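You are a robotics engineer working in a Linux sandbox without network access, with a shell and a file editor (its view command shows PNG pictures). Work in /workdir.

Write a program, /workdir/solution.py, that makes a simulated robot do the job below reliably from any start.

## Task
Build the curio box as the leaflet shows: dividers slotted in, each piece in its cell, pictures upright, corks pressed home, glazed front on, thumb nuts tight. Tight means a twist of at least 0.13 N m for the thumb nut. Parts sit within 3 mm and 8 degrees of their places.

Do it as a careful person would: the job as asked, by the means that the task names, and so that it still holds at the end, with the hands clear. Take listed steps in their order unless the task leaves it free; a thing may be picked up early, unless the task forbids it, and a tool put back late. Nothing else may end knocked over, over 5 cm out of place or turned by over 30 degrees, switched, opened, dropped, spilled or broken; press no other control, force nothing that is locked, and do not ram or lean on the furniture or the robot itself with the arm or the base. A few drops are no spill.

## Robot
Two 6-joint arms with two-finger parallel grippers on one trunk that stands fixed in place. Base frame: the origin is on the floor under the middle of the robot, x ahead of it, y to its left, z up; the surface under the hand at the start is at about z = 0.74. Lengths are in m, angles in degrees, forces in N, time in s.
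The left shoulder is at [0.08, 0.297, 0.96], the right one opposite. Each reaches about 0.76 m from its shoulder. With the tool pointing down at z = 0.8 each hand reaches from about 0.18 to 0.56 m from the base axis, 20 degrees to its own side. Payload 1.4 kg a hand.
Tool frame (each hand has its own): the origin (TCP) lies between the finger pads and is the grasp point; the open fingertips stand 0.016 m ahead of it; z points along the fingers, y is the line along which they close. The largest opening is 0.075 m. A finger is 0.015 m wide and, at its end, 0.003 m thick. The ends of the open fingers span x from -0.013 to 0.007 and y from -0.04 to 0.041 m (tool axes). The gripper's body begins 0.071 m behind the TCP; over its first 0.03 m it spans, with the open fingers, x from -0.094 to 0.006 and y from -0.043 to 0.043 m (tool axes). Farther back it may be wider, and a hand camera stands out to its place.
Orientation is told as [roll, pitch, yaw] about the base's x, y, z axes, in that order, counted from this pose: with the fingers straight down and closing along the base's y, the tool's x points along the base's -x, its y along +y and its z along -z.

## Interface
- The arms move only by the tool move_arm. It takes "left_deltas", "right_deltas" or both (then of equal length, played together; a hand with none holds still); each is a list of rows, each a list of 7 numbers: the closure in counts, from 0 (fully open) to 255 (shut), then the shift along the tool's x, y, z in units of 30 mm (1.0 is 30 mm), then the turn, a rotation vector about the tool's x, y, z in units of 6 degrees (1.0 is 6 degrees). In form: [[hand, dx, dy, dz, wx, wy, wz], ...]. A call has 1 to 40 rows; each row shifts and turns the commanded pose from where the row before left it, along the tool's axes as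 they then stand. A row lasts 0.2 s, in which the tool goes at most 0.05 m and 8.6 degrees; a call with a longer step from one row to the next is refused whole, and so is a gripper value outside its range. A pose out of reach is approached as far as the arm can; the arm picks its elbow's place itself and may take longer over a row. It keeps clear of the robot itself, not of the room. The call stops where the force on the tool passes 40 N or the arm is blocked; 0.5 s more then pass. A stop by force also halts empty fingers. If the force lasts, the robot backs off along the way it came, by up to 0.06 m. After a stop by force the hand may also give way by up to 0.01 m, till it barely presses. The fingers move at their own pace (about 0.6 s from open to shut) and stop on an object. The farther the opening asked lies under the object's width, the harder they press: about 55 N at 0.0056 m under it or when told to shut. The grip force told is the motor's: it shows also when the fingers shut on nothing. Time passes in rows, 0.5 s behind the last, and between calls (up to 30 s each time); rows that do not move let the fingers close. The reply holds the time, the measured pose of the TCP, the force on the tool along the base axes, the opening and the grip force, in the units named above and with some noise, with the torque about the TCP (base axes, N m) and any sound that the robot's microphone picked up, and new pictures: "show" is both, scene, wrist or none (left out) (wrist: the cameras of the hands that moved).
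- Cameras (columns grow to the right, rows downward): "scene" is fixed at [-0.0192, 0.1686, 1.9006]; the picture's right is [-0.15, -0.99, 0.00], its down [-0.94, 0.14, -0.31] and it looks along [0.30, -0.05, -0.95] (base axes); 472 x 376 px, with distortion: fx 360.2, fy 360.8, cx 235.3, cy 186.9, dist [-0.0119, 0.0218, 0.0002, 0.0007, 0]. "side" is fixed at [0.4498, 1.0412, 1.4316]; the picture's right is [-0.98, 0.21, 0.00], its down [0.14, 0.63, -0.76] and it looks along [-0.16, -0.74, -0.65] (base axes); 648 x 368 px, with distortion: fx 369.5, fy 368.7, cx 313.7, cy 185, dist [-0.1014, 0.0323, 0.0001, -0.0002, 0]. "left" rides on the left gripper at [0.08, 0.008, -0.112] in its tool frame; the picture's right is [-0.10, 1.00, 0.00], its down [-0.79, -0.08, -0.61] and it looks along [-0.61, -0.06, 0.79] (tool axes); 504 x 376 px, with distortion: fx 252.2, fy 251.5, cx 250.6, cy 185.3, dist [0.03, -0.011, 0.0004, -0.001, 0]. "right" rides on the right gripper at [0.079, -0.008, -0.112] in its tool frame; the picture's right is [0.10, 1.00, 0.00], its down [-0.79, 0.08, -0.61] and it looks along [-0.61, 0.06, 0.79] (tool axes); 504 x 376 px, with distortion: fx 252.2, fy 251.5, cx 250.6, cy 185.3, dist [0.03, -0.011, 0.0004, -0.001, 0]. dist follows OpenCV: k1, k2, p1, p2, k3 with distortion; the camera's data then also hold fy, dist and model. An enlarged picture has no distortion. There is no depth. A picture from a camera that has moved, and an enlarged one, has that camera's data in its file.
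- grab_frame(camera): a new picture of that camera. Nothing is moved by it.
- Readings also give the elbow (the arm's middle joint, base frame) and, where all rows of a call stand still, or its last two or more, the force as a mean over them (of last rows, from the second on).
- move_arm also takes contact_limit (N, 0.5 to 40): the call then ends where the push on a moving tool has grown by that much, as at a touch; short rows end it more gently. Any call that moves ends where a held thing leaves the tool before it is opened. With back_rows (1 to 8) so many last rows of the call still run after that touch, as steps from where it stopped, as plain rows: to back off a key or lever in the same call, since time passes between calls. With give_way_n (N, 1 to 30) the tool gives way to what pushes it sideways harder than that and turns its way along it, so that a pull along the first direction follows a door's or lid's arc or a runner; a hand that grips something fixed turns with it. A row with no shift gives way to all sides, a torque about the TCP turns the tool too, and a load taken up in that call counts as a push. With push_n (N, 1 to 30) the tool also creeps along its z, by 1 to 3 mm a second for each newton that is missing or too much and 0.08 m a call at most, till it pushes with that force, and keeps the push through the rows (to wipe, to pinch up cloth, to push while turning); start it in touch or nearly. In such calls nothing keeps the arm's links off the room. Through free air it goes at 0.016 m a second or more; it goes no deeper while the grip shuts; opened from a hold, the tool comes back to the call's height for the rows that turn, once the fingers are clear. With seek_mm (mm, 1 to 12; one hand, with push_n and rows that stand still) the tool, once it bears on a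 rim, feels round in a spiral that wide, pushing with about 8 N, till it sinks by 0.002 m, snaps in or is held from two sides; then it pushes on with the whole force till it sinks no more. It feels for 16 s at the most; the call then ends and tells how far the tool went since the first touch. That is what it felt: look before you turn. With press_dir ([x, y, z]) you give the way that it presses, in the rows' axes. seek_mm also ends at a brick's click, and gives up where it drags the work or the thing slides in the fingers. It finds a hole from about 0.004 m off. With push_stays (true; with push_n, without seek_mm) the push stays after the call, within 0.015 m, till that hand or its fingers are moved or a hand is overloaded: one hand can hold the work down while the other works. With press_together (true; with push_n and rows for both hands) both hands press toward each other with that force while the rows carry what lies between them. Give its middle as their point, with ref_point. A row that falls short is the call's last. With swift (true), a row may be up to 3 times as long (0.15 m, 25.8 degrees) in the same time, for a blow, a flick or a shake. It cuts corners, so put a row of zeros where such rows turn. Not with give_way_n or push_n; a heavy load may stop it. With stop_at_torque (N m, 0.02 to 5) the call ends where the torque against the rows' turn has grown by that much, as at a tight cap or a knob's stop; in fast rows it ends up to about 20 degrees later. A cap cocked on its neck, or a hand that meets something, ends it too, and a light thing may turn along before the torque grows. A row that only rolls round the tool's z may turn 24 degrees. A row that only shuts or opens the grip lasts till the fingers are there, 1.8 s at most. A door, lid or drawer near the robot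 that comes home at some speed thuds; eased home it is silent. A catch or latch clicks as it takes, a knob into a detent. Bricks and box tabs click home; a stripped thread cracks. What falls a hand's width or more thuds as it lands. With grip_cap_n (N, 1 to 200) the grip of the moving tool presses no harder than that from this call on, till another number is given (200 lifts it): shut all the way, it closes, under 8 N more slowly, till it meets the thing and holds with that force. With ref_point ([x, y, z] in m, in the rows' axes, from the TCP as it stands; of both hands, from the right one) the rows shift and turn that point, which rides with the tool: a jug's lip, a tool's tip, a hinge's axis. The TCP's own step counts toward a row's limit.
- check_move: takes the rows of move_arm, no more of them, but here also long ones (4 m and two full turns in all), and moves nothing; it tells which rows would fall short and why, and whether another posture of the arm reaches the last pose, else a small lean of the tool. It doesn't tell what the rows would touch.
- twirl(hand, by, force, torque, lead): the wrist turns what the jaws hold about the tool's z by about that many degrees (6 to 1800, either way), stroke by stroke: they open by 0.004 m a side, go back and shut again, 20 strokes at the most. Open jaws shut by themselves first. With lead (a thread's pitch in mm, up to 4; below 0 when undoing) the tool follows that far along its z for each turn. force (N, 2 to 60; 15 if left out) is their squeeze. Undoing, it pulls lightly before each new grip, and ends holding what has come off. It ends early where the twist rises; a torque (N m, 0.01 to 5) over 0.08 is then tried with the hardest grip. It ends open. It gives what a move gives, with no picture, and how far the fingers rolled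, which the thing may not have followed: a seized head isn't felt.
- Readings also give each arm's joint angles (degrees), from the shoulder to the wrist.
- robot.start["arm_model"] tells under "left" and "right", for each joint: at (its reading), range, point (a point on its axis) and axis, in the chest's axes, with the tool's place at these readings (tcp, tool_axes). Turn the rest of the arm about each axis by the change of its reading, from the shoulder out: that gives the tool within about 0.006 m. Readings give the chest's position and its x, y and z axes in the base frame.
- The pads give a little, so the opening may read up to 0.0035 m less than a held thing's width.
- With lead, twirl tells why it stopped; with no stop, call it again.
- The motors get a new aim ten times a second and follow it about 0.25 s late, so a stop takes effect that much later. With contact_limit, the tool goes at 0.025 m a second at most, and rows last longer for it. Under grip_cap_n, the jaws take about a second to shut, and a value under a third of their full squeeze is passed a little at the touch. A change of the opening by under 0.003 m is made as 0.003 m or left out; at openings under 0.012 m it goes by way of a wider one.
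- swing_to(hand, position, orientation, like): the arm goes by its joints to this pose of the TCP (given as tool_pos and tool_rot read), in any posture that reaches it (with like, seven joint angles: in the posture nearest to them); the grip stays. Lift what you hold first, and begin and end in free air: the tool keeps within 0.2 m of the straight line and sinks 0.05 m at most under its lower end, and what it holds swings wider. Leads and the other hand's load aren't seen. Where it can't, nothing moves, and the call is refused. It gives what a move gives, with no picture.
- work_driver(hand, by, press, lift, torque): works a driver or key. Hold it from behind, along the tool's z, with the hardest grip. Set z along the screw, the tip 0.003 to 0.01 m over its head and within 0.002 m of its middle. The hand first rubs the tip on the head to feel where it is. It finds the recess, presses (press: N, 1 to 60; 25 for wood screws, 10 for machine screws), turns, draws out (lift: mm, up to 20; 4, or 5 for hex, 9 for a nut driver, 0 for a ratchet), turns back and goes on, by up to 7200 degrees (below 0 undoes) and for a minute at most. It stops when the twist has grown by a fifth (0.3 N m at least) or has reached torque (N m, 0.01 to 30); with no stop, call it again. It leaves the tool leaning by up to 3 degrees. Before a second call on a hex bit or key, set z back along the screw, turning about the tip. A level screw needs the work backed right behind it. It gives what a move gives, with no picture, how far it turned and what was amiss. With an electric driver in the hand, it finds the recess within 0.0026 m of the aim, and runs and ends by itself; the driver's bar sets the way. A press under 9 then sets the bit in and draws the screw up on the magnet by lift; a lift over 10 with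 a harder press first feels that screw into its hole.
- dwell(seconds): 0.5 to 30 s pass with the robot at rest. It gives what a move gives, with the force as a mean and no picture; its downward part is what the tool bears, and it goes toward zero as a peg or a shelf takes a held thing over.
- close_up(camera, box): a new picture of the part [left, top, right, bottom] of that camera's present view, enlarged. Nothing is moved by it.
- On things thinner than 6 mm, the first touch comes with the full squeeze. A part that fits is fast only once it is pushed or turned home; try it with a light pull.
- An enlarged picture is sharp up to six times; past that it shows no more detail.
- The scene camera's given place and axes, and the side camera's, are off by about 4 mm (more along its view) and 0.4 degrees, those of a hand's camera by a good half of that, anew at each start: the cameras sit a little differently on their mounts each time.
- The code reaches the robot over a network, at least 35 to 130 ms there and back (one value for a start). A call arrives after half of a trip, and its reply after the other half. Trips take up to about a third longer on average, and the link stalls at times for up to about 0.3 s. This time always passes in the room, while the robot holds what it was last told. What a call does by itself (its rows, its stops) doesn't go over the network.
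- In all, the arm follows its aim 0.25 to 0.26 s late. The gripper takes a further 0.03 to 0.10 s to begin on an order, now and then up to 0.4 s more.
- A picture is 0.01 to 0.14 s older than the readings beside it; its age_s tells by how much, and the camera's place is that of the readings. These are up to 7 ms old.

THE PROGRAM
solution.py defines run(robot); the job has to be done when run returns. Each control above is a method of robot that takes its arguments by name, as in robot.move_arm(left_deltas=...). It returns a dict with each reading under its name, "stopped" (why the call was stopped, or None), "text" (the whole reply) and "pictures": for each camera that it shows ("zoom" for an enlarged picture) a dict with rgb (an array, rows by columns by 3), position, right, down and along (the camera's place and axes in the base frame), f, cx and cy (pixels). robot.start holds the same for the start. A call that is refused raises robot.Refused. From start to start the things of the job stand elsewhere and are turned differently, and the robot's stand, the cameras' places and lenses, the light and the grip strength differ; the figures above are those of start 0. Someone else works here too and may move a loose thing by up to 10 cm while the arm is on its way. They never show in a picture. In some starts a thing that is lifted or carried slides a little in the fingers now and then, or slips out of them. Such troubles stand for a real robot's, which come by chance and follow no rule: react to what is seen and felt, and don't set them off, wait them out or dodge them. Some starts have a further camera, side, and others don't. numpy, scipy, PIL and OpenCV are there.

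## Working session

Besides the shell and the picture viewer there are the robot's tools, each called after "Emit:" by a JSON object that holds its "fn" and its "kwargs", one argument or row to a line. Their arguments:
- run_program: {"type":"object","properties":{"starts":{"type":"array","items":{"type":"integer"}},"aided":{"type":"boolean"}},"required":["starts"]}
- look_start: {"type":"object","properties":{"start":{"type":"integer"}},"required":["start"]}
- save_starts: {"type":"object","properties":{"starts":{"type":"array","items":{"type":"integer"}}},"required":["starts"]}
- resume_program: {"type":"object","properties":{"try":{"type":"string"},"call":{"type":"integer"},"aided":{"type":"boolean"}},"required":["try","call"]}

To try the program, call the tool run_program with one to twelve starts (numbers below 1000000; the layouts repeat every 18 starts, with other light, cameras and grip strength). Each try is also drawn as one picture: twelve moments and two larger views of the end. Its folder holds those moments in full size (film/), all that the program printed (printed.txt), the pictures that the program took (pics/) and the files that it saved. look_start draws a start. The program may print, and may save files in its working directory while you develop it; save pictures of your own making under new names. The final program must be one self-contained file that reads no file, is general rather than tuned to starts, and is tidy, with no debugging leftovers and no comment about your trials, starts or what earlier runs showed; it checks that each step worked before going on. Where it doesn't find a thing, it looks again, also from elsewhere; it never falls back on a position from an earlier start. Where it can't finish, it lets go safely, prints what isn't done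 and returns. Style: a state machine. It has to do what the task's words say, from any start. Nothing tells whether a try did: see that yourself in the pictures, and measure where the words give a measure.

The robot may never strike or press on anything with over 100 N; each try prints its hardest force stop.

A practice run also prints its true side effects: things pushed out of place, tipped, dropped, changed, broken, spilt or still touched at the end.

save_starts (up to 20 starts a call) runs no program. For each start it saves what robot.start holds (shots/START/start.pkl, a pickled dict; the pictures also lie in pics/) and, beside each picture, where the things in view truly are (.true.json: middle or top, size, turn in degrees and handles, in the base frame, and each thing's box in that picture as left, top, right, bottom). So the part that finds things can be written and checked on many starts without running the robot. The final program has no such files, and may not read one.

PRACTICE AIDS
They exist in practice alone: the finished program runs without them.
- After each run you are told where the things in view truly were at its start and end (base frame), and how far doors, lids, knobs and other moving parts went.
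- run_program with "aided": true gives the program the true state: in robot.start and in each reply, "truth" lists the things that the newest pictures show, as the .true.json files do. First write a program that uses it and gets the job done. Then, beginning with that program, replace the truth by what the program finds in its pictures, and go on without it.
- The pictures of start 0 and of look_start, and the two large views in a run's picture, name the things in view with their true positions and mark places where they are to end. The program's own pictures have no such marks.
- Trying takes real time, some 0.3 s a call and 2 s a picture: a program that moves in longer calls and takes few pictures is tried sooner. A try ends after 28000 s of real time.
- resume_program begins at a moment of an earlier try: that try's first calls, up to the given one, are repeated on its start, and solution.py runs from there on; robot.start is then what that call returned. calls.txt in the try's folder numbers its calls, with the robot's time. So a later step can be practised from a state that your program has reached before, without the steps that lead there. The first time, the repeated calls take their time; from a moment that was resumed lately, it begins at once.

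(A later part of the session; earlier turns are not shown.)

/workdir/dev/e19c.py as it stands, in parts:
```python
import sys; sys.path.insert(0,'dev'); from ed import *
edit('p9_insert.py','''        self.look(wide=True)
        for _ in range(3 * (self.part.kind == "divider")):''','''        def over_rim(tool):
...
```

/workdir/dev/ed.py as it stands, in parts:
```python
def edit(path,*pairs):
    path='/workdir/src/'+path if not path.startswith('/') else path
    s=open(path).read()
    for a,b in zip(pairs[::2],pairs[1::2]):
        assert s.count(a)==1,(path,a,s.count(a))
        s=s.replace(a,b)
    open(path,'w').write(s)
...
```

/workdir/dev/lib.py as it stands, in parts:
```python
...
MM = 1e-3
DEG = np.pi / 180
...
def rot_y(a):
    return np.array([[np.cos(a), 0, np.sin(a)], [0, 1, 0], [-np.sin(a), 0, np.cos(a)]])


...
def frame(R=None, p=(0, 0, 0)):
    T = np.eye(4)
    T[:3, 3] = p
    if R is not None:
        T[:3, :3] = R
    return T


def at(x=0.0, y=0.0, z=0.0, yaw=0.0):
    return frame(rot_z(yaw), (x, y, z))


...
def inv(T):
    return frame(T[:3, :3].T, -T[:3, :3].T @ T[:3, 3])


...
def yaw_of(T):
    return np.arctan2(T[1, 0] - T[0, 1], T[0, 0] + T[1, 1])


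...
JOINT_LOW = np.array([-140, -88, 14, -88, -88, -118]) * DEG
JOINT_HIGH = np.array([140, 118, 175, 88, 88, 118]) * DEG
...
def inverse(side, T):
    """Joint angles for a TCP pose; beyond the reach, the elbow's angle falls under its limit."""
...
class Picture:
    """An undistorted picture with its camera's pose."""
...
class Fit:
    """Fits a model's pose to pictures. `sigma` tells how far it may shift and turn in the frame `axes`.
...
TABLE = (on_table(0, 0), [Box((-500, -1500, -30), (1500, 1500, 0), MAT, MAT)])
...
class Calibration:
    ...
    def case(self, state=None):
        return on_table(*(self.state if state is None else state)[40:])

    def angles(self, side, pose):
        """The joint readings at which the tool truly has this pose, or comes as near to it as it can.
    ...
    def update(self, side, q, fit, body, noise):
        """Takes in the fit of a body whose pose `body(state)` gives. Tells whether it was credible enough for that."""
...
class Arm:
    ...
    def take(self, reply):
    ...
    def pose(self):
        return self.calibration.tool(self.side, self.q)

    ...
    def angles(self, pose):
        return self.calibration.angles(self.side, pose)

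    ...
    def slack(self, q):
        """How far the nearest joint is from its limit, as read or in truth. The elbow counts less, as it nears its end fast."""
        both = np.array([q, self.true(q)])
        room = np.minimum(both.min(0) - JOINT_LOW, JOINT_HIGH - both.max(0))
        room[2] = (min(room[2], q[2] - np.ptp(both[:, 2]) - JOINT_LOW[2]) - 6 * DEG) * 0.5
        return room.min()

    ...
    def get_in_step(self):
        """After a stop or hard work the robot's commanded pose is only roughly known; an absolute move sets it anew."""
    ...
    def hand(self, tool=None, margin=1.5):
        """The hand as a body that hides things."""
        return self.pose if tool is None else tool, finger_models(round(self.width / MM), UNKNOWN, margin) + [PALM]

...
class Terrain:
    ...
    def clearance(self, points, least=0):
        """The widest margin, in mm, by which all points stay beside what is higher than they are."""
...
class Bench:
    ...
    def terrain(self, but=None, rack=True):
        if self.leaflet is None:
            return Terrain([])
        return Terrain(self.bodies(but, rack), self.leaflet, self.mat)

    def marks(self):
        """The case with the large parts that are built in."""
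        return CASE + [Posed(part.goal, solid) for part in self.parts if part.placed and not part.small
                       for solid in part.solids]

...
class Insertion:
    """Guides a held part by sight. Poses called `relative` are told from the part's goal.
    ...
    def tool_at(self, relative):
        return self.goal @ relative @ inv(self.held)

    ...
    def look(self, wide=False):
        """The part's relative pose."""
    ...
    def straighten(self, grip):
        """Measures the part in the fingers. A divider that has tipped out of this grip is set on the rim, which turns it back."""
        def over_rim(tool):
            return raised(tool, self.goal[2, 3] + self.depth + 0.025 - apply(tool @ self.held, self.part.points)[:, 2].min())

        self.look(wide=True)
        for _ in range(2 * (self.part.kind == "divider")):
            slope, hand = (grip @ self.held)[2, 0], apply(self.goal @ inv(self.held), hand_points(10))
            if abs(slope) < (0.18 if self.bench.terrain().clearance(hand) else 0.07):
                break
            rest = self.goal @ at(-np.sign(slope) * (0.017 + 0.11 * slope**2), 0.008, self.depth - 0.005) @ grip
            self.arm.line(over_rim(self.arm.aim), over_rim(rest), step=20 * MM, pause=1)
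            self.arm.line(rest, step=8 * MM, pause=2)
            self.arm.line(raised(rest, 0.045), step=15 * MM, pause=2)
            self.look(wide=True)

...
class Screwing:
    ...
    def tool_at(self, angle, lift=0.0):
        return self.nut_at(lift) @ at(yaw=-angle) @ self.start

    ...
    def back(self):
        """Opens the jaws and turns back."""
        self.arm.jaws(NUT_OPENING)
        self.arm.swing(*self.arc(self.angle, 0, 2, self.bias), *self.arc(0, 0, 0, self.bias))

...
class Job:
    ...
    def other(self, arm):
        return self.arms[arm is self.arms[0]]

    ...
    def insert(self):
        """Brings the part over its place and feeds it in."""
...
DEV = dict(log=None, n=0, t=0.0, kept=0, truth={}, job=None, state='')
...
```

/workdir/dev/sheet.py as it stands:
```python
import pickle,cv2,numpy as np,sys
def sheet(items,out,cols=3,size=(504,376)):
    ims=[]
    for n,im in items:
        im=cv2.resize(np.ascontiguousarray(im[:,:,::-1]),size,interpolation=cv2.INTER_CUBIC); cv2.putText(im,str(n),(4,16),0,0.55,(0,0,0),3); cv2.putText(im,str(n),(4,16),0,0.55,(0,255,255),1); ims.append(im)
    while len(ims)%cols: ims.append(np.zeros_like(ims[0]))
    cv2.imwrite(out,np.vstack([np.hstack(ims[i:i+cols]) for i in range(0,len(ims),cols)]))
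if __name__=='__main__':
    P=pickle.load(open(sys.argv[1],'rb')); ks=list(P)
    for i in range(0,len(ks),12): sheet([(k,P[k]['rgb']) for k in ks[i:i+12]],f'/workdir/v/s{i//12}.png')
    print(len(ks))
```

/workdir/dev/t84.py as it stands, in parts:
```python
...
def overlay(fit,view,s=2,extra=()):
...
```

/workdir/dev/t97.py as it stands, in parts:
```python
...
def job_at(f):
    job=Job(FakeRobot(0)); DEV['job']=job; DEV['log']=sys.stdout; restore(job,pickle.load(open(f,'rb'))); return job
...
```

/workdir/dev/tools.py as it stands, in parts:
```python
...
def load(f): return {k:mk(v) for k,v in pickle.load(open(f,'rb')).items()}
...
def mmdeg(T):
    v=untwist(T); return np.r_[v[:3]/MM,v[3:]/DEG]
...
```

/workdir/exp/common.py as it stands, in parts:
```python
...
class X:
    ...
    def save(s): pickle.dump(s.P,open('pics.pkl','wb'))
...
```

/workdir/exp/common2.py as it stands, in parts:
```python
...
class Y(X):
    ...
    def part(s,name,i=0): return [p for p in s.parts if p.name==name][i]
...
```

```bash
cd /workdir/dev && sed -n 5,14p tools.py; cat > t122.py <<'E'
from t97 import *
import json,re
from PIL import Image
job=job_at('/workdir/runs/067_start2062/ck/0183_insert.pkl'); b=job.bench; arm=job.route.arm; cal=job.calibration
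n=lambda f:int(f.split('/')[-1].split('_')[0])
fs=sorted(glob.glob('/workdir/runs/064_start2062/pics/*_right.png'),key=n)
print('case',b.case[:2,3]/MM,yaw_of(b.case)/DEG,'end',mmdeg(inv(b.case)@job.route.end))
def pic(f):
    d=json.load(open(f[:-3]+'json')); d['rgb']=np.array(Image.open(f).convert('RGB')); return Picture(d)
ims=[]
for f in [f for f in fs if 200<n(f)<400]+[f for f in fs if 1780<n(f)<1900][::3]:
    p=pic(f); reading=p.pose@inv(cal.mounts['right']); arm.q=inverse('right',reading); arm.width=.002; p.pose=arm.camera
    scen=[TABLE,arm.hand(),(arm.pose@job.held,job.part.bulk)]
    out=[]
    for reach in (9,26):
        fit=Fit([p],b.case,b.marks(),scen,np.array([.004]*3+[.01]*3)*reach/9,axes=arm.pose,reach=reach,rounds=(4,3,2,2))
        out.append(f"{fit.score:.2f} {fit.count} {mmdeg(inv(job.route.end)@b.case@inv(fit.pose)@arm.pose@job.held)}")
    print(n(f),mmdeg(inv(job.route.end)@arm.pose@job.held),*out,sep=' | ')
E
python3 t122.py 2>&1 | cut -c1-230
```

```text
def mk(d):
    p=Picture.__new__(Picture); p.__dict__.update(d); p.grains={}; p.size=np.array(p.rgb.shape[1::-1]); p.smooth=cv2.GaussianBlur(p.rgb.astype(np.float32),(0,0),.7); return p
def load(f): return {k:mk(v) for k,v in pickle.load(open(f,'rb')).items()}
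def overlay(p,pose,solids,scen,k=1,im=None,col=(255,0,0),blind=False):
    im=cv2.resize(p.rgb,None,fx=k,fy=k,interpolation=cv2.INTER_CUBIC) if im is None else im
    e=Edges(p,pose,solids,scen,blind)
    for u in (p.pixels(apply(pose,e.points))+.5)*k-.5: cv2.circle(im,(int(round(u[0]*8)),int(round(u[1]*8))),11,col,-1,cv2.LINE_AA,3)
    return im
def mmdeg(T):
    v=untwist(T); return np.r_[v[:3]/MM,v[3:]/DEG]
case [368.7  98.7] -90.28585976793346 end [  0.   0.   6.  -0.  -0. -90.]
207 | [-111.3  347.    53.1   -0.    -0.6   90.6] | 0.90 110 [-110.6  346.3   53.3    0.1   -0.5   90.7] | 0.93 106 [-111.   344.5   53.4    0.2   -0.8   90.9]
210 | [ 1.4  1.3 78.7 -0.3 -0.4  0.2] | 0.90 658 [ 2.4  2.  78.5 -0.4 -0.6  0.2] | 0.90 658 [ 2.4  2.1 78.5 -0.4 -0.6  0.2]
214 | [ 1.4  1.2 78.6 -0.3 -0.4  0.2] | 0.89 658 [ 2.4  2.  78.4 -0.4 -0.6  0.2] | 0.88 658 [ 2.4  2.  78.4 -0.4 -0.6  0.2]
218 | [ 18.9  17.4  60.    2.2 -13.7  -0.3] | 0.89 804 [ 19.3  18.8  59.5   2.3 -13.8  -0.3] | 0.89 804 [ 19.3  18.8  59.5   2.3 -13.8  -0.3]
222 | [ 13.7  10.6  50.    1.7 -12.6  -0.2] | 0.88 782 [ 14.2  12.3  49.3   1.8 -12.7  -0.3] | 0.89 783 [ 14.2  12.3  49.3   1.8 -12.7  -0.3]
226 | [ 13.5   8.6  54.6   1.2 -12.3  -0.2] | 0.89 789 [ 13.5  10.   54.5   1.2 -12.4  -0.2] | 0.89 789 [ 13.5  10.   54.5   1.2 -12.4  -0.2]
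231 | [ 13.7   9.6  50.4   1.4 -12.6  -0.1] | 0.89 787 [ 13.7  11.3  49.9   1.5 -12.7  -0.2] | 0.89 786 [ 13.7  11.3  49.9   1.5 -12.7  -0.2]
235 | [ 13.8   8.5  51.4   1.2 -12.4  -0.2] | 0.90 790 [ 13.9  10.1  51.1   1.2 -12.6  -0.2] | 0.90 788 [ 13.9  10.1  51.1   1.2 -12.6  -0.2]
239 | [ 14.3   9.5  52.7   1.4 -12.7  -0.2] | 0.90 794 [ 14.2  11.2  52.1   1.4 -12.8  -0.2] | 0.90 794 [ 14.2  11.2  52.1   1.4 -12.8  -0.2]
243 | [ 15.   11.1  47.1   1.8 -13.1  -0.1] | 0.88 781 [ 14.7  11.9  47.5   1.6 -13.   -0.1] | 0.88 782 [ 14.6  12.   47.5   1.6 -13.1  -0.1]
248 | [ 13.1   9.3  49.4   1.3 -12.7   0.1] | 0.90 787 [ 13.1  10.4  49.1   1.2 -12.8   0.1] | 0.89 787 [ 13.1  10.4  49.1   1.2 -12.8   0.1]
252 | [  9.    4.5  46.4   0.4 -11.9   0.1] | 0.89 755 [  9.2   5.8  46.5   0.3 -11.9   0.1] | 0.89 755 [  9.2   5.8  46.5   0.3 -12.    0.1]
256 | [ 11.8   5.5  44.4   0.9 -12.3  -0.1] | 0.87 776 [ 12.8   6.3  43.8   0.9 -12.5   0.1] | 0.87 775 [ 12.8   6.4  43.8   0.9 -12.6   0.1]
261 | [ 13.7   9.8  52.1   1.3 -12.7  -0.1] | 0.89 795 [ 14.2  11.   52.    1.3 -12.8  -0.1] | 0.90 795 [ 14.2  11.   52.    1.3 -12.8  -0.1]
266 | [ 12.4   9.5  50.3   1.3 -12.5  -0.4] | 0.90 782 [ 12.5  11.1  50.    1.3 -12.7  -0.4] | 0.90 782 [ 12.5  11.1  50.    1.3 -12.7  -0.4]
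270 | [ 14.6  10.4  49.6   1.7 -12.8  -0.2] | 0.88 787 [ 14.7  11.7  49.5   1.7 -12.9  -0.3] | 0.88 787 [ 14.7  11.8  49.5   1.7 -12.9  -0.3]
274 | [ 14.3   9.9  55.7   1.3 -12.6  -0.1] | 0.89 803 [ 14.6  11.2  55.6   1.3 -12.7  -0.1] | 0.89 803 [ 14.6  11.2  55.6   1.3 -12.7  -0.1]
278 | [ 13.2  10.   51.5   1.4 -12.7  -0.4] | 0.89 787 [ 13.1  11.6  51.3   1.3 -12.8  -0.4] | 0.89 787 [ 13.   11.6  51.3   1.3 -12.8  -0.4]
283 | [ 14.8   9.5  50.4   1.5 -12.8  -0.3] | 0.90 794 [ 14.9  11.2  50.1   1.5 -13.   -0.3] | 0.89 794 [ 14.9  11.2  50.1   1.5 -13.   -0.3]
287 | [ 14.    9.7  49.4   1.4 -12.7  -0.1] | 0.88 789 [ 14.2  11.4  48.8   1.5 -12.9  -0.1] | 0.89 790 [ 14.2  11.4  48.8   1.5 -12.9  -0.1]
291 | [ 10.8   6.2  44.    0.9 -12.3  -0.1] | 0.88 766 [ 11.3   7.6  43.7   0.9 -12.6  -0. ] | 0.88 766 [ 11.3   7.6  43.7   0.9 -12.6  -0. ]
296 | [ 15.   11.5  47.8   1.8 -13.1  -0.3] | 0.88 782 [ 15.2  13.4  47.2   1.9 -13.3  -0.3] | 0.88 782 [ 15.2  13.4  47.2   1.9 -13.3  -0.3]
301 | [ 15.9  10.2  49.1   1.7 -13.   -0. ] | 0.90 792 [ 14.4  10.2  50.8   1.3 -12.8  -0. ] | 0.90 792 [ 14.4  10.2  50.8   1.3 -12.8  -0. ]
305 | [ 13.4   9.7  54.8   1.2 -12.5  -0.2] | 0.89 796 [ 13.9  11.   54.4   1.3 -12.7  -0.2] | 0.89 796 [ 13.9  11.   54.4   1.3 -12.7  -0.2]
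309 | [ 14.3   9.6  50.4   1.4 -12.8  -0.1] | 0.88 794 [ 14.3  10.9  50.1   1.4 -12.9  -0.1] | 0.88 794 [ 14.3  10.9  50.1   1.4 -12.9  -0.1]
313 | [ 14.9  10.1  50.9   1.6 -12.9   0. ] | 0.88 798 [ 15.3  11.1  50.5   1.6 -12.9   0. ] | 0.88 798 [ 15.3  11.1  50.5   1.6 -12.9   0. ]
318 | [ 14.5  10.2  53.8   1.4 -12.7  -0.2] | 0.90 795 [ 14.3  11.5  53.5   1.4 -12.8  -0.2] | 0.90 795 [ 14.3  11.5  53.5   1.4 -12.8  -0.2]
322 | [ 14.8   9.2  49.5   1.5 -12.8  -0.2] | 0.89 792 [ 14.5  10.3  49.5   1.4 -12.8  -0.2] | 0.89 792 [ 14.5  10.3  49.5   1.4 -12.8  -0.2]
326 | [ 11.5   5.6  44.6   0.9 -12.3   0.1] | 0.89 769 [ 11.7   7.2  43.8   1.  -12.6   0. ] | 0.89 769 [ 11.7   7.2  43.8   1.  -12.7   0. ]
338 | [ 17.3  12.2  83.1   1.5 -10.6   0.2] | 0.90 866 [ 19.2  12.2  83.1   1.5 -10.9   0.4] | 0.90 866 [ 19.2  12.2  83.1   1.5 -10.9   0.4]
341 | [ 17.   12.   83.4   1.4 -10.6   0.2] | 0.90 861 [ 18.9  12.   83.5   1.4 -10.8   0.4] | 0.90 861 [ 18.9  12.   83.5   1.4 -10.8   0.4]
345 | [ 17.1  16.3  57.7   1.8 -13.5  -0.3] | 0.90 803 [ 18.1  17.   57.3   1.8 -13.6  -0.2] | 0.90 803 [ 18.1  17.   57.3   1.8 -13.6  -0.2]
350 | [ 13.5   7.8  53.6   1.  -12.4  -0.3] | 0.89 787 [ 13.6   9.5  53.1   1.1 -12.5  -0.3] | 0.89 787 [ 13.6   9.5  53.1   1.1 -12.5  -0.3]
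354 | [ 13.1   7.5  48.2   1.3 -12.2  -0.1] | 0.87 781 [ 13.6   9.   47.2   1.4 -12.4  -0.1] | 0.88 781 [ 13.6   9.   47.3   1.4 -12.4  -0.1]
358 | [ 12.3   6.3  51.    0.9 -12.   -0.3] | 0.90 785 [ 12.6   8.   50.3   1.  -12.2  -0.3] | 0.90 785 [ 12.6   8.   50.3   1.  -12.2  -0.3]
362 | [ 13.1  17.9  52.    2.5 -13.1  -0.4] | 0.89 766 [ 13.4  19.4  51.6   2.5 -13.2  -0.4] | 0.89 766 [ 13.4  19.4  51.6   2.5 -13.2  -0.4]
366 | [ 11.6   6.3  53.8   0.6 -12.1  -0.2] | 0.91 784 [ 11.7   7.8  53.7   0.6 -12.2  -0.2] | 0.91 784 [ 11.7   7.8  53.7   0.6 -12.2  -0.2]
371 | [ 12.8   6.6  46.8   1.3 -12.1  -0. ] | 0.89 776 [ 13.3   8.2  45.9   1.4 -12.3  -0. ] | 0.89 776 [ 13.3   8.2  45.9   1.4 -12.3  -0. ]
375 | [ 12.1   6.8  48.9   1.3 -11.9  -0.1] | 0.90 772 [ 12.5   8.3  48.1   1.3 -12.1  -0.2] | 0.90 772 [ 12.5   8.3  48.1   1.3 -12.1  -0.2]
379 | [  9.1   3.2  45.2   0.6 -11.4  -0.1] | 0.89 756 [  9.3   4.6  45.2   0.6 -11.5  -0.1] | 0.89 755 [  9.3   4.6  45.2   0.6 -11.5  -0.1]
384 | [ 11.8   8.6  55.    1.1 -12.   -0.2] | 0.90 784 [ 11.7  10.   54.9   1.1 -12.1  -0.2] | 0.90 784 [ 11.7  10.   54.9   1.1 -12.1  -0.2]
388 | [ 12.5   6.5  53.    1.  -11.9  -0.4] | 0.89 788 [ 12.3   8.   52.8   0.9 -12.   -0.5] | 0.89 788 [ 12.3   8.   52.8   0.9 -12.   -0.5]
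393 | [ 11.1   5.3  51.7   0.8 -11.7   0.1] | 0.90 778 [ 11.1   6.8  51.9   0.7 -11.8   0. ] | 0.90 778 [ 11.1   6.8  51.9   0.7 -11.9   0. ]
397 | [ 12.3   8.9  47.6   1.3 -12.5  -0.3] | 0.88 780 [ 12.5  10.8  46.7   1.4 -12.7  -0.3] | 0.88 780 [ 12.5  10.8  46.7   1.4 -12.7  -0.3]
1781 | [ 14.9  14.1  58.2   1.7 -13.   -0.4] | 0.88 804 [ 14.9  15.3  58.2   1.8 -13.6  -0.5] | 0.88 805 [ 14.9  15.3  58.2   1.8 -13.6  -0.5]
1793 | [  9.5   4.   54.1   0.6 -11.    0.1] | 0.89 767 [  9.4   5.1  54.3   0.6 -11.6  -0. ] | 0.89 767 [  9.4   5.1  54.3   0.6 -11.6  -0. ]
1805 | [ 11.3   7.8  49.3   1.5 -11.6  -0.4] | 0.89 775 [ 11.    9.1  49.5   1.6 -12.1  -0.5] | 0.89 775 [ 11.    9.   49.5   1.6 -12.1  -0.5]
1818 | [  8.7   3.4  48.5   0.6 -11.1  -0.1] | 0.89 752 [  8.8   4.6  48.4   0.7 -11.6  -0.1] | 0.89 752 [  8.8   4.6  48.4   0.7 -11.6  -0.1]
1830 | [ 10.5   6.3  47.    1.3 -11.5  -0.3] | 0.89 769 [ 10.6   7.7  46.5   1.4 -12.1  -0.3] | 0.88 769 [ 10.6   7.7  46.5   1.4 -12.1  -0.3]
1842 | [  7.7   5.3  51.8   0.7 -11.   -0.1] | 0.89 762 [  7.5   6.7  51.6   0.8 -11.7  -0.2] | 0.89 760 [  7.5   6.7  51.6   0.8 -11.7  -0.2]
1855 | [ 11.8   6.7  49.4   1.2 -11.7  -0.2] | 0.88 781 [ 11.8   8.2  49.2   1.3 -12.3  -0.3] | 0.88 781 [ 11.8   8.2  49.3   1.3 -12.3  -0.3]
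1867 | [ 10.3  15.   47.6   2.1 -12.6  -0.3] | 0.89 754 [ 10.1  16.5  47.6   2.2 -13.2  -0.4] | 0.88 754 [ 10.1  16.5  47.7   2.2 -13.2  -0.4]
1879 | [ 10.5   6.   45.8   1.2 -11.6  -0.2] | 0.88 766 [ 10.4   7.6  45.4   1.4 -12.2  -0.2] | 0.88 768 [ 10.4   7.6  45.4   1.4 -12.2  -0.2]
1891 | [ 3.8 -1.5 23.5  0.5 -8.3  0. ] | 0.86 696 [ 4.  -0.1 23.2  0.6 -8.8 -0. ] | 0.86 697 [ 4.  -0.1 23.2  0.6 -8.8 -0. ]
```

```bash
cd /workdir/dev && cat > t123.py <<'E'
from t97 import *
import json,re,lib
from PIL import Image
job=job_at('/workdir/runs/067_start2062/ck/0183_insert.pkl'); b=job.bench; arm=job.route.arm; cal=job.calibration; helper=job.other(arm)
n=lambda f:int(f.split('/')[-1].split('_')[0])
fs=sorted(glob.glob('/workdir/runs/064_start2062/pics/*.png'),key=n)
def data(f):
    d=json.load(open(f[:-3]+'json')); d['rgb']=np.array(Image.open(f).convert('RGB')); return d
cur={}
class R:
    def grab_frame(s,camera): return {'pictures':{camera:data(cur[camera])}}
    def close_up(s,camera,box): return {'pictures':{'zoom':data(cur['zoom'])}}
b.robot=arm.robot=helper.robot=R()
lib.keep=lambda *a,**k:None
ins=Insertion(b,arm,helper,job.part,job.held,job.route.end)
print('held0',mmdeg(job.held@job.route.grip))
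ims=[]
for k,f in enumerate(fs):
    if 'zoom' in f and 'left' in fs[k-1] and 'right' in fs[k-2] and (210<n(f)<235 or 340<n(f)<353):
        cur.update(zoom=f,left=fs[k-1],right=fs[k-2])
        for a in (arm,helper): a.q=inverse(a.side,Picture(data(cur[a.side])).pose@inv(cal.mounts[a.side]))
        arm.width=.002; helper.width=.075
        ins.look(wide=n(f) in (216,343))
        print(n(f),'held',mmdeg(ins.held@job.route.grip),'fixes',[mmdeg(inv(a.pose)@ins.fixes[a]@a.pose) for a in (arm,helper)])
        if n(f) in (216,228):
            fit=DEV['fit']; ims.append(np.hstack([cv2.resize(overlay(v.picture,fit.pose,job.part.solids,[],1),(672,500)) for v in fit.views]))
Image.fromarray(np.vstack(ims)).save('cmp.png')
E
python3 t123.py 2>&1 | cut -c1-230
```

```text
held0 [-1.  -0.  -0.9  0.   0.1  0. ]
  large 0.94 201 [1.5 0.0 2.8 | -0.3 -9.0 0.1]
  look [-3.3 1.7 71.3 | -0.7 8.4 0.2] (0.77 623) [-1.5 -0.2 -2.3]
216 held [ 0.6  0.   1.7 -0.3 -8.9  0.1] fixes [array([ 1. , -0.8, -0.1, -0.1,  0.1,  0. ]), array([-0.4,  1.3,  0.4,  0. ,  0.1, -0.4])]
  large 0.96 200 [-0.2 0.1 -0.1 | -0.0 0.1 -0.1]
  look [15.3 18.9 51.4 | 2.0 -4.8 -0.1] (0.80 520) [-1.5 -0.2 -2.3]
220 held [ 0.5  0.1  1.6 -0.3 -8.9  0. ] fixes [array([ 0.4, -1.4,  0.6,  0.1,  0.1, -0. ]), array([-0.2,  1.6,  0.3,  0.1,  0.1, -0.4])]
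  large 0.95 198 [-0.1 -0.1 0.4 | 0.1 0.0 0.0]
  look [9.9 12.4 41.0 | 1.6 -3.8 -0.1] (0.77 466) [-1.5 -0.2 -2.3]
224 held [ 0.4  0.   2.  -0.2 -8.8  0. ] fixes [array([ 0.4, -1.7,  0.8,  0.1,  0.1,  0. ]), array([-0.5,  1.4,  0.7,  0. ,  0.2, -0.4])]
  large 0.94 199 [0.0 0.0 -0.1 | 0.0 -0.0 0.0]
  look [9.2 10.1 46.2 | 1.0 -3.5 -0.1] (0.75 450) [-1.5 -0.2 -2.3]
228 held [ 0.5  0.   1.9 -0.2 -8.8  0. ] fixes [array([ 0. , -1.5,  0.2,  0. ,  0.1,  0.1]), array([-0.6,  1.3,  0.6,  0. ,  0.2, -0.4])]
  large 0.95 201 [0.1 -0.0 0.0 | -0.0 -0.0 0.0]
  look [9.5 11.4 41.6 | 1.3 -3.8 -0.0] (0.76 461) [-1.5 -0.2 -2.3]
233 held [ 0.5  0.   1.9 -0.2 -8.9  0. ] fixes [array([ 0. , -1.7,  0.5,  0.1,  0.1,  0.1]), array([-0.6,  1.3,  0.7,  0. ,  0.2, -0.4])]
  large 0.88 123 [-0.5 0.1 -0.2 | 0.2 -0.1 -0.1]
  look [13.9 12.1 75.5 | 1.4 -1.8 0.6] (0.78 479) [-1.5 -0.2 -2.3]
343 held [ 0.   0.1  1.7 -0.  -8.9 -0.1] fixes [array([ 1.7,  0.1, -0.2, -0.1,  0.2, -0.2]), array([ 0.4,  1.5, -0.5, -0. ,  0.1, -0.4])]
  large 0.88 181 [0.0 0.0 0.3 | -0.3 0.3 -0.0]
  look [13.7 17.0 49.1 | 1.5 -4.9 0.1] (0.80 431) [-1.5 -0.2 -2.3]
347 held [ 0.1  0.2  2.  -0.3 -8.6 -0.1] fixes [array([ 1. , -0.6,  0.4, -0. ,  0.1, -0.1]), array([ 0.3,  1.4, -0.6, -0. ,  0.2, -0.4])]
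  large 0.83 199 [-0.4 -0.1 0.2 | 0.2 0.1 0.1]
  look [8.7 9.6 44.8 | 1.0 -3.9 -0.2] (0.79 424) [-1.5 -0.2 -2.3]
352 held [-0.3  0.1  2.2 -0.1 -8.5 -0. ] fixes [array([ 0.1, -1.7,  0.6,  0. ,  0.1,  0. ]), array([ 0.3,  1.4, -0.6, -0. ,  0.2, -0.5])]
```

View /workdir/dev/cmp.png

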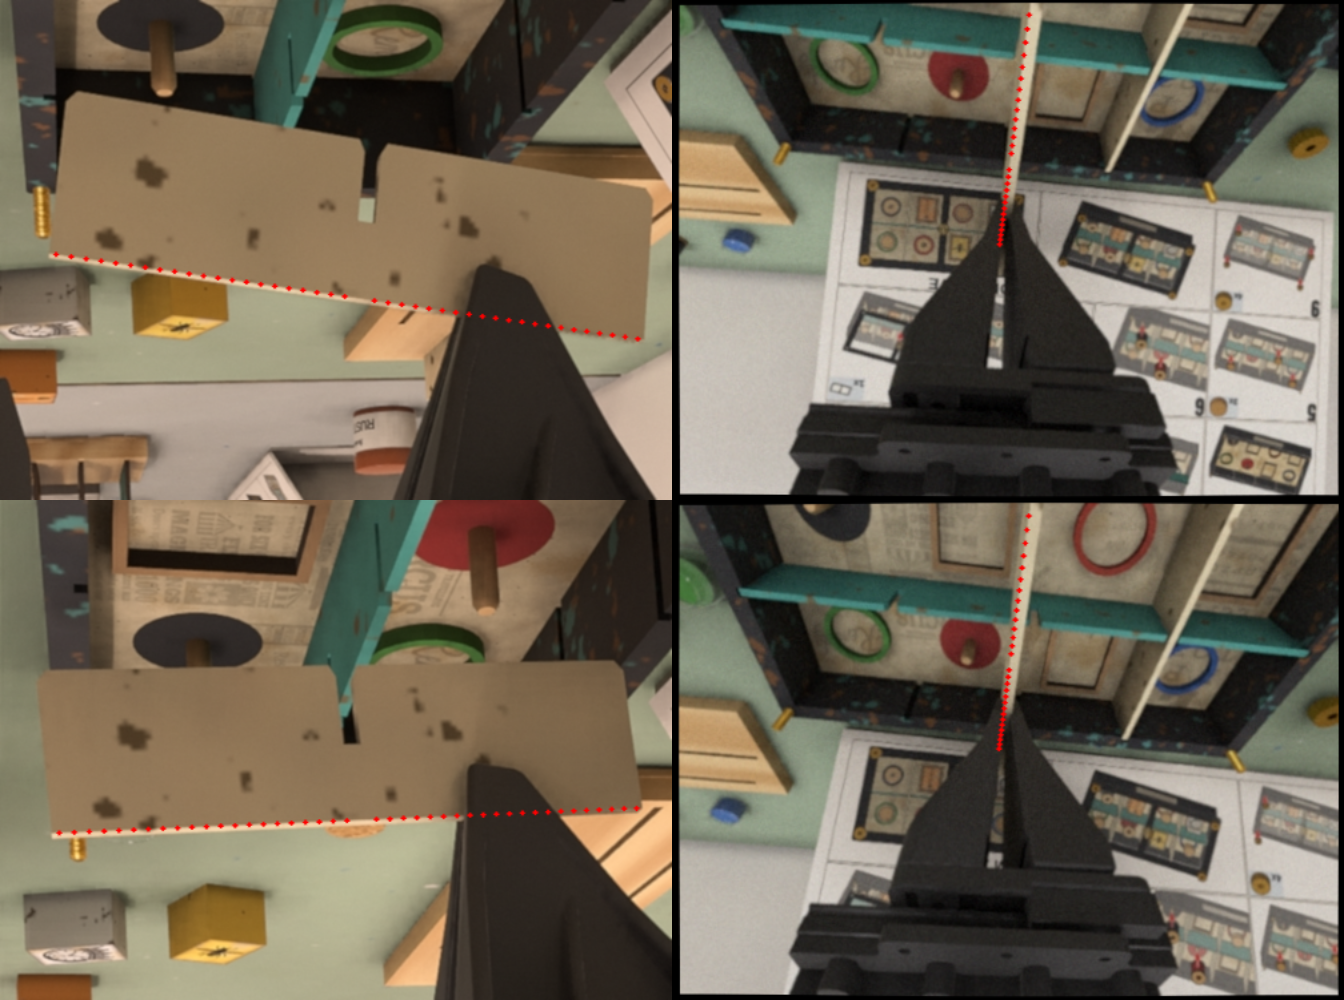

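```bash
cd /workdir/dev && cat >> t123.py <<'E'
print('limits',JOINT_LOW/DEG,JOINT_HIGH/DEG)
for z in (0,.02,.04,.05):
    for p in (0,-2.6):
        q=arm.angles(ins.tool_at(at(z=z)@frame(rot_y(p*DEG)))); print(z,p,np.round(q/DEG,1),round(arm.slack(q)/DEG,1))
print('q now',np.round(arm.q/DEG,1))
for z in (0,.04):
    q=arm.angles(job.route.end@at(z=z)@job.route.grip); print('nominal',np.round(q/DEG,1),round(arm.slack(q)/DEG,1))
E
python3 t123.py 2>&1 | tail -12 | cut -c1-200
```

```text
limits [-140.  -88.   14.  -88.  -88. -118.] [140. 118. 175.  88.  88. 118.]
0 0 [49.6 67.4 42.3 61.6  8.8 52.8] 9.3
0 -2.6 [48.8 72.  33.6 67.4  6.8 52.2] 4.0
0.02 0 [49.5 66.6 39.3 65.4  8.8 52.8] 7.5
0.02 -2.6 [48.8 72.5 27.9 72.6  6.8 52.2] 0.0
0.04 0 [49.5 66.6 34.7 70.   8.8 52.7] 4.6
0.04 -2.6 [48.7 71.  26.5 76.4  6.7 52.2] -1.1
0.05 0 [49.5 67.1 31.4 72.8  8.8 52.7] 2.3
0.05 -2.6 [48.7 69.9 26.6 78.1  6.7 52.2] -1.1
q now [48.8 71.  25.3 78.1  6.5 52.3]
nominal [51.7 59.6 58.5 47.9 15.6 53.7] 18.2
nominal [51.6 56.9 54.2 54.8 15.6 53.7] 15.8
```

```bash
cd /workdir && python3 - <<'E'
import sys; sys.path.insert(0,'dev')
from ed import *
edit('p9_insert.py' if __import__('os').path.exists('src/p9_insert.py') else __import__('glob').glob('src/p9*.py')[0][4:],
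'''        """Measures the part in the fingers. A divider that has tipped out of this grip is set on the rim, which turns it back."""
''','''        """Measures the part in the fingers. A divider that has tipped out of this grip, by more than the hand can make up for,
        is set on the rim, which turns it back."""
''',
'''            if abs(slope) < (0.18 if self.bench.terrain().clearance(hand) else 0.07):
''','''            tools = [self.tool_at(at(z=self.depth + 0.01) @ frame(rot_y(tilt * DEG))) for tilt in (-3, 3)]
            free = self.bench.terrain().clearance(hand) and all(self.arm.slack(self.arm.angles(tool)) > 3 * DEG for tool in tools)
            if abs(slope) < (0.18 if free and not self.part.failed else 0.07):
''')
E
bash dev/build.sh; grep -n "def resumed" -A22 dev/lib.py; grep -n "def restore" -A22 dev/lib.py; sed -n 168,192p runs/064_start2062/calls.txt | tr '\n' ';'; echo; ls runs/064_start2062/pics/*.png | sed 's/.*\///' | sort -n | awk -F_ '$1>190 && $1<218' | tr '\n' ' '; echo;  sed -n 170,188p runs/067_start2062/calls.txt | tr '\n' ';'
```

```text
2739:def resumed(job, state):
2740-    DEV['job'] = job
2741-    if CONFIG.get('exec'): exec(open(CONFIG['exec']).read(), globals())
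2742-    if job.robot.start['time'] > 0:
2743-        d = pickle.load(open(CONFIG['resume'], 'rb')); restore(job, d); DEV['n'] = d['n']; state = getattr(job, d['state'])
2744-        for p in job.bench.parts: p.tries = 0
2745-    return state
2746-def entered(job, state):
2747-    DEV['state'] = state.__name__; only = CONFIG.get('only', {}).get(start_number()) or CONFIG.get('only', {}).get('all')
2748-    if only and state == job.choose:
2749-        for p in job.bench.parts:
2750-            if not any(w in p.name for w in only): p.done = True
2751-    note(f"== {state.__name__} {job.part.name} call {DEV['n']} t {DEV['t']:.0f} cpu {time.process_time():.0f} mem {resource.getrusage(resource.RUSAGE_SELF).ru_maxrss // 1024}")
2752-    os.makedirs('ck', exist_ok=True); pickle.dump(snapshot(job), open(f"ck/{DEV['n']:04d}_{state.__name__}.pkl", 'wb'))
2753-    if DEV['t'] > CONFIG.get('until', 1e9) and state != job.finish: raise SystemExit
2754-def crashed(job):
2755-    note('CRASH', traceback.format_exc()); print('CRASH', traceback.format_exc()[-300:]); DEV['crashes'] = DEV.get('crashes', 0) + 1
2756-    return job.recover if DEV['crashes'] < 2 else None
2730:def restore(job, d):
2731-    job.calibration.__dict__.update(d['cal']); job.bench.__dict__.update(d['bench']); job.__dict__.update(d['job'])
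2732-    for p, v in zip(job.bench.parts, d['parts']): p.__dict__.update(v)
2733-    for a, v in zip(job.arms, d['arms']): a.__dict__.update(v)
2734-    job.part = job.bench.parts[d['part']]; job.route = d['route'] and Route(**{**d['route'], 'arm': job.arms[d['route']['arm']]})
2735-try: CONFIG = json.load(open('/workdir/dev/config.json'))
2736-except Exception: CONFIG = {}
2737-def start_number():
2738-    m = re.search(r'start(\d+)', os.getcwd()); return m.group(1) if m else ''
2739-def resumed(job, state):
2740-    DEV['job'] = job
2741-    if CONFIG.get('exec'): exec(open(CONFIG['exec']).read(), globals())
2742-    if job.robot.start['time'] > 0:
2743-        d = pickle.load(open(CONFIG['resume'], 'rb')); restore(job, d); DEV['n'] = d['n']; state = getattr(job, d['state'])
2744-        for p in job.bench.parts: p.tries = 0
2745-    return state
2746-def entered(job, state):
2747-    DEV['state'] = state.__name__; only = CONFIG.get('only', {}).get(start_number()) or CONFIG.get('only', {}).get('all')
2748-    if only and state == job.choose:
2749-        for p in job.bench.parts:
2750-            if not any(w in p.name for w in only): p.done = True
2751-    note(f"== {state.__name__} {job.part.name} call {DEV['n']} t {DEV['t']:.0f} cpu {time.process_time():.0f} mem {resource.getrusage(resource.RUSAGE_SELF).ru_maxrss // 1024}")
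2752-    os.makedirs('ck', exist_ok=True); pickle.dump(snapshot(job), open(f"ck/{DEV['n']:04d}_{state.__name__}.pkl", 'wb'))
168 216.6 s move_arm;169 217.4 s move_arm;170 218.3 s move_arm;171 219.7 s move_arm;172 220.6 s move_arm;173 221.5 s move_arm;174 222.3 s move_arm;175 223.2 s move_arm;176 224.0 s move_arm;177 225.3 s move_arm;178 227.1 s move_arm;179 227.3 s grab_frame;180 231.7 s move_arm;181 233.2 s move_arm;182 233.3 s grab_frame;183 234.7 s move_arm;184 239.8 s move_arm;185 239.9 s grab_frame;186 240.2 s grab_frame;187 240.5 s close_up;188 244.2 s move_arm;189 244.3 s grab_frame;190 244.6 s grab_frame;191 244.9 s close_up;192 247.2 s move_arm;
194_right.png 207_right.png 210_right.png 214_right.png 215_left.png 216_zoom.png 
170 207.7 s move_arm;171 207.8 s grab_frame;172 208.1 s grab_frame;173 214.5 s move_arm;174 215.3 s move_arm;175 219.2 s move_arm;176 219.3 s grab_frame;177 220.6 s move_arm;178 221.6 s move_arm;179 223.0 s move_arm;180 223.9 s move_arm;181 225.1 s move_arm;182 227.0 s move_arm;183 227.1 s grab_frame;184 232.5 s move_arm;185 233.7 s move_arm;186 233.9 s grab_frame;187 235.1 s move_arm;188 240.2 s move_arm;
```

```bash
cd /workdir && cat > dev/x_instep.py <<'E'
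_restore = restore
def restore(job, d):
    _restore(job, d)
    for a in job.arms:
        a.take(job.robot.start); a.command = a.reading; a.get_in_step()
E
echo '{"max":120,"until":290,"resume":"/workdir/runs/067_start2062/ck/0183_insert.pkl","exec":"/workdir/dev/x_instep.py"}' > dev/config.json
```

```text
(no output)
```

Emit:
{"fn": "resume_program", "kwargs": {
  "try": "064_start2062",
  "call": 179,
  "aided": true
}}

```text
start 2062: the program ran to its end; ended at 294 s after 79 calls; force stops 0; side effects: none; picture: runs/068_start2062/film.png
truly, at the start (base frame, m): black curio case middle [0.37, 0.099, 0.769], turned -90.0 degrees; long divider middle [0.551, -0.245, 0.762], turned -90.0 degrees; short divider middle [0.517, -0.165, 0.762], turned -90.0 degrees; short divider middle [0.517, -0.325, 0.762], turned -90.0 degrees; short divider middle [0.483, -0.245, 0.762], turned -90.0 degrees; red pigment jar middle [0.319, -0.108, 0.751], turned -110.0 degrees; blue pigment jar middle [0.608, -0.168, 0.751], turned 140.0 degrees; green pigment jar middle [0.379, -0.076, 0.751], turned 79.0 degrees; red cotton reel middle [0.238, -0.337, 0.755], turned 163.0 degrees; black cotton reel middle [0.628, -0.252, 0.755], turned -171.0 degrees; fish picture block middle [0.283, -0.431, 0.753], turned -95.0 degrees; bee picture block middle [0.363, -0.267, 0.753], turned -24.0 degrees; watch picture block middle [0.298, -0.271, 0.753], turned -77.0 degrees; glazed front middle [0.304, 0.406, 0.753], turned -93.0 degrees; cork stopper middle [0.254, 0.134, 0.748], turned -153.0 degrees; cork stopper middle [0.403, -0.121, 0.748], turned 175.0 degrees
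truly, at the end (base frame, m): black curio case middle [0.37, 0.099, 0.769], turned -90.0 degrees; long divider middle [0.37, 0.099, 0.764], turned -90.0 degrees; short divider middle [0.37, 0.163, 0.764], turned -180.0 degrees; short divider middle [0.517, -0.325, 0.762], turned -90.0 degrees; short divider middle [0.371, 0.099, 0.764], turned 180.0 degrees; red pigment jar middle [0.319, -0.108, 0.751], turned -110.0 degrees; blue pigment jar middle [0.608, -0.168, 0.751], turned 140.0 degrees; green pigment jar middle [0.379, -0.076, 0.751], turned 79.0 degrees; red cotton reel middle [0.238, -0.337, 0.755], turned 163.0 degrees; black cotton reel middle [0.628, -0.252, 0.755], turned -171.0 degrees; fish picture block middle [0.283, -0.431, 0.753], turned -95.0 degrees; bee picture block middle [0.363, -0.267, 0.753], turned -24.0 degrees; watch picture block middle [0.298, -0.271, 0.753], turned -77.0 degrees; glazed front middle [0.304, 0.406, 0.753], turned -93.0 degrees; cork stopper middle [0.254, 0.134, 0.748], turned -153.0 degrees; cork stopper middle [0.403, -0.121, 0.748], turned 175.0 degrees
```

```bash
cd /workdir; grep -v -e kept -e "head pan" runs/068_start2062/log.txt | head -40; grep -n "def locate" -A50 src/p8*.py | head -90; grep -v -e kept -e "head pan" runs/067_start2056/log.txt | sed -n '/call 71 /,/== insert/p;/call 131 /,/== insert/p'
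```

```text
  in step True [-1.0 -0.8 2.4 | 0.3 0.3 -0.1]
  in step True [-1.2 -0.7 -0.7 | 0.3 -0.1 0.0]
== insert short divider call 183 t 230 cpu 0 mem 104
  over [-1.2 0.3 0.1 | 0.1 -0.2 0.0] (0.85 660)
helper 19 0.90
  large 0.91 198 [1.2 0.1 2.8 | -0.4 -8.9 0.0]
  look [-4.3 -0.4 71.7 | -0.7 8.8 0.5] (0.77 606) [-1.7 -1.6 -0.7]
  large 0.89 198 [-1.0 0.2 -0.3 | -0.5 4.2 -0.1]
  look [16.3 11.1 65.8 | -0.3 4.1 0.4] (0.83 557) [0.2 0.8 -1.4]
  large 0.87 198 [0.0 -0.0 0.3 | 0.4 0.1 -0.0]
  look [1.7 3.9 48.0 | 1.0 -3.4 -0.3] (0.81 458) [-2.4 -3.7 -0.6]
  large 0.96 189 [0.4 -0.2 -0.1 | 0.2 -0.2 0.1]
  look [-0.8 -0.2 45.6 | -0.1 -2.2 0.0] (0.80 457) [1.4 2.8 0.5]
  large 0.96 189 [-0.1 0.0 -0.1 | 0.1 0.1 -0.1]
  look [0.7 -0.7 41.8 | 0.0 -2.9 0.1] (0.79 461) [6.5 7.7 -0.5]
  large 0.96 201 [0.2 0.0 -0.2 | -0.1 -0.1 -0.0]
  look [0.8 0.2 42.1 | 0.3 -2.8 0.0] (0.79 461) [1.4 2.1 -0.2]
  large 0.96 201 [0.1 0.0 -0.0 | 0.1 0.0 -0.0]
  look [-0.0 -0.4 40.9 | -0.0 -2.5 -0.1] (0.79 461) [3.1 4.4 1.4]
  large 0.93 199 [0.2 -0.1 0.3 | -0.0 -0.0 0.1]
  look [0.2 -0.4 34.1 | 0.0 -2.5 -0.1] (0.81 459) [-0.4 -0.5 -0.5]
  large 0.96 196 [-0.1 -0.0 -0.1 | 0.0 0.0 0.0]
  look [0.0 -0.3 33.4 | 0.0 -2.5 -0.1] (0.80 459) [3.1 3.1 2.0]
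  large 0.97 193 [0.1 -0.0 0.0 | 0.1 0.0 0.0]
  look [0.3 -0.2 30.6 | 0.3 -2.7 -0.1] (0.78 454) [4.4 5.3 -0.1]
  large 0.96 180 [0.1 0.1 0.0 | -0.2 -0.0 -0.0]
  look [0.5 -0.3 26.3 | 0.0 -2.6 0.1] (0.72 443) [6.2 6.5 0.3]
  large 0.97 168 [-0.2 -0.2 0.1 | -0.1 0.1 -0.0]
  look [-0.1 -0.3 18.1 | -0.3 0.1 -0.0] (0.73 470) [2.0 1.2 -0.3]
  large 0.98 163 [-0.1 0.0 -0.5 | 0.0 -0.1 -0.0]
  look [-0.2 -0.1 12.8 | -0.2 0.5 -0.2] (0.77 484) [1.3 -0.5 0.7]
  large 0.98 160 [0.1 0.1 0.4 | 0.3 0.2 -0.1]
  look [-0.0 -0.0 7.6 | 0.1 0.3 -0.3] (0.73 485) [1.0 1.0 0.0]
  large 0.89 157 [-0.2 -0.1 -0.5 | -0.0 0.0 0.0]
  look [0.0 0.1 3.3 | 0.2 0.2 -0.3] (0.70 499) [-0.1 -1.8 -0.6]
  large 0.89 151 [0.1 -0.1 0.1 | -0.1 0.0 -0.0]
  look [0.1 -0.0 0.7 | 0.1 0.2 -0.3] (0.71 505) [3.4 6.0 1.5]
  large 0.88 160 [-0.0 -0.0 -0.1 | 0.0 0.0 -0.0]
  look [0.1 -0.1 0.8 | 0.1 0.1 -0.3] (0.71 507) [-1.1 -1.5 2.9]
== check short divider call 260 t 294 cpu 7 mem 131
273:    def locate(self, arm, part):
274-        """Measures a part with the hand's camera. Returns the part that it turns out to be, or None where it shows none."""
275-        picture = arm.picture()
276-        if not part.small:
277-            if part in self.stock() and not self.find_rack(picture, [arm.hand()]):
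278-                return None
279-            fit = self.hover_fit(arm, picture, part, part.pose)
280-            if fit.score < 0.4:
281-                return None
282-            part.pose = fit.pose
283-            return part
284-        inside = self.in_case(part.pose)
285-        for found, guess in [(part, part.pose)] if inside else self.guesses(arm, picture, part):
286-            fit = self.verify(arm, picture, found, [guess] + [levelled(part.pose)] * (not inside and found.kind != "block"))
287-            if fit.score > (0.45 if found.kind == "block" else 0.55):
288-                if found.kind == "reel":
289-                    name = read_reel(fit.views[0].picture, fit.pose)
290-                    found = next((reel for reel in self.parts if reel.name == name and not reel.placed), found)
291-                self.checked.append((fit.pose, found.name))
292-                part.pose, found.pose = found.pose, fit.pose
293-                return found
294-        return None
295-
296-    def in_place(self, arm, part, goal):
297-        """Where the hand's camera shows a part that should be at this pose in the case; None where it doesn't show it there."""
298-        try:
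299-            picture, tool = self.sight(arm, [(goal, part.bulk)])
300-        except Trouble:
301-            return None
302-        if part.small:
303-            fit = self.close_fit(arm, picture, tool, part, goal, [0.002] * 3 + [0.02, 0.02, 0.02 if part.kind == "block" else 1e-4],
304-                                 np.eye(3), self.bodies(part), ())
305-        else:
306-            scenery = [TABLE, arm.hand(tool)] + self.bodies(part)
307-            fit = Fit([picture], goal, part.solids, scenery, [0.001, 0.001, 0.003, 0.01, 0.02, 0.005], reach=5)
308-            keep("check", picture, fit, scenery, fit.score < 0.5)  #D
309-        note("  offset", fit.score, fit.count, inv(goal) @ fit.pose, self.score)  #D
310-        return fit.pose if fit.score > 0.3 else None
311-
312-    def hiding_places(self):
313-        """Groups of points on the free mat, the largest first: those that the scene camera hasn't shown bare, then all."""
314-        terrain = Terrain(self.covers(), self.leaflet, self.mat)
315-        for points in (self.unseen, self.spaces):
316-            points = points[[terrain.clearance(point[None] - 8 * MM * UP, 7) > 0 for point in points]]
317-            while len(points):
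318-                near = norm(points[:, None] - points) < 0.09
319-                near = near[near.sum(1).argmax()]
320-                yield points[near]
321-                points = points[~near]
322-
323-    def seats(self, part):
== choose short divider call 71 t 126 cpu 16 mem 255
  route [705.7 -191.8] (13.23 insert right 48.00 101.05 -4.00 [520.8 135.7])
== approach long divider call 72 t 126 cpu 17 mem 255
  rack (0.34 0.39) 361 [-2.3 -2.7 0.0 | 0.0 0.0 -2.3] home [0.5 -5.5 0.0 | 0.0 0.0 -36.7]
  hover 0.43 151 [-0.0 2.5 -0.0 | -0.0 0.0 0.8]
== grip long divider call 75 t 131 cpu 17 mem 255
  at grip [-0.5 -0.6 0.6 | 0.2 0.3 -0.1] [7.5 -1.2 -1.3]
  shut 2.20 51.10 [0.5 0.4 0.3 | -0.1 0.1 0.2] [-2.6 0.9 2.3]
  rack (0.53 0.54) 344 [-10.0 -3.0 -0.0 | 0.0 -0.0 0.8] home [-9.3 -1.9 -0.0 | 0.0 -0.0 -35.9]
== insert long divider call 83 t 138 cpu 17 mem 255
== choose long divider call 131 t 172 cpu 22 mem 255
  route [714.6 -92.6] None
  route [638.3 -233.2] (12.79 stage right 40.00 39.57 0.00 [522.7 71.7])
  route [646.4 -146.6] (12.52 stage right 40.00 39.57 -0.00 [522.7 71.7])
== approach short divider call 132 t 172 cpu 23 mem 255
  rack (0.45 0.47) 266 [9.5 0.3 -0.0 | 0.0 -0.0 0.6] home [-1.4 -7.2 -0.0 | -0.0 -0.0 -35.3]
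  hover 0.99 69 [-0.0 0.0 0.1 | -0.0 -0.0 -0.1]
== grip short divider call 136 t 180 cpu 24 mem 255
  at grip [0.2 -0.9 -0.9 | 0.3 -0.0 -0.5] [-1.9 0.3 0.7]
  shut 2.20 51.00 [-0.7 -2.8 -1.6 | 0.6 -0.1 -0.7] [2.2 -0.2 0.6]
  rack (0.50 0.50) 175 [0.3 -0.9 -0.0 | -0.0 -0.0 -0.2] home [-1.7 -8.1 -0.0 | -0.0 -0.0 -35.5]
== insert short divider call 143 t 188 cpu 24 mem 255
```

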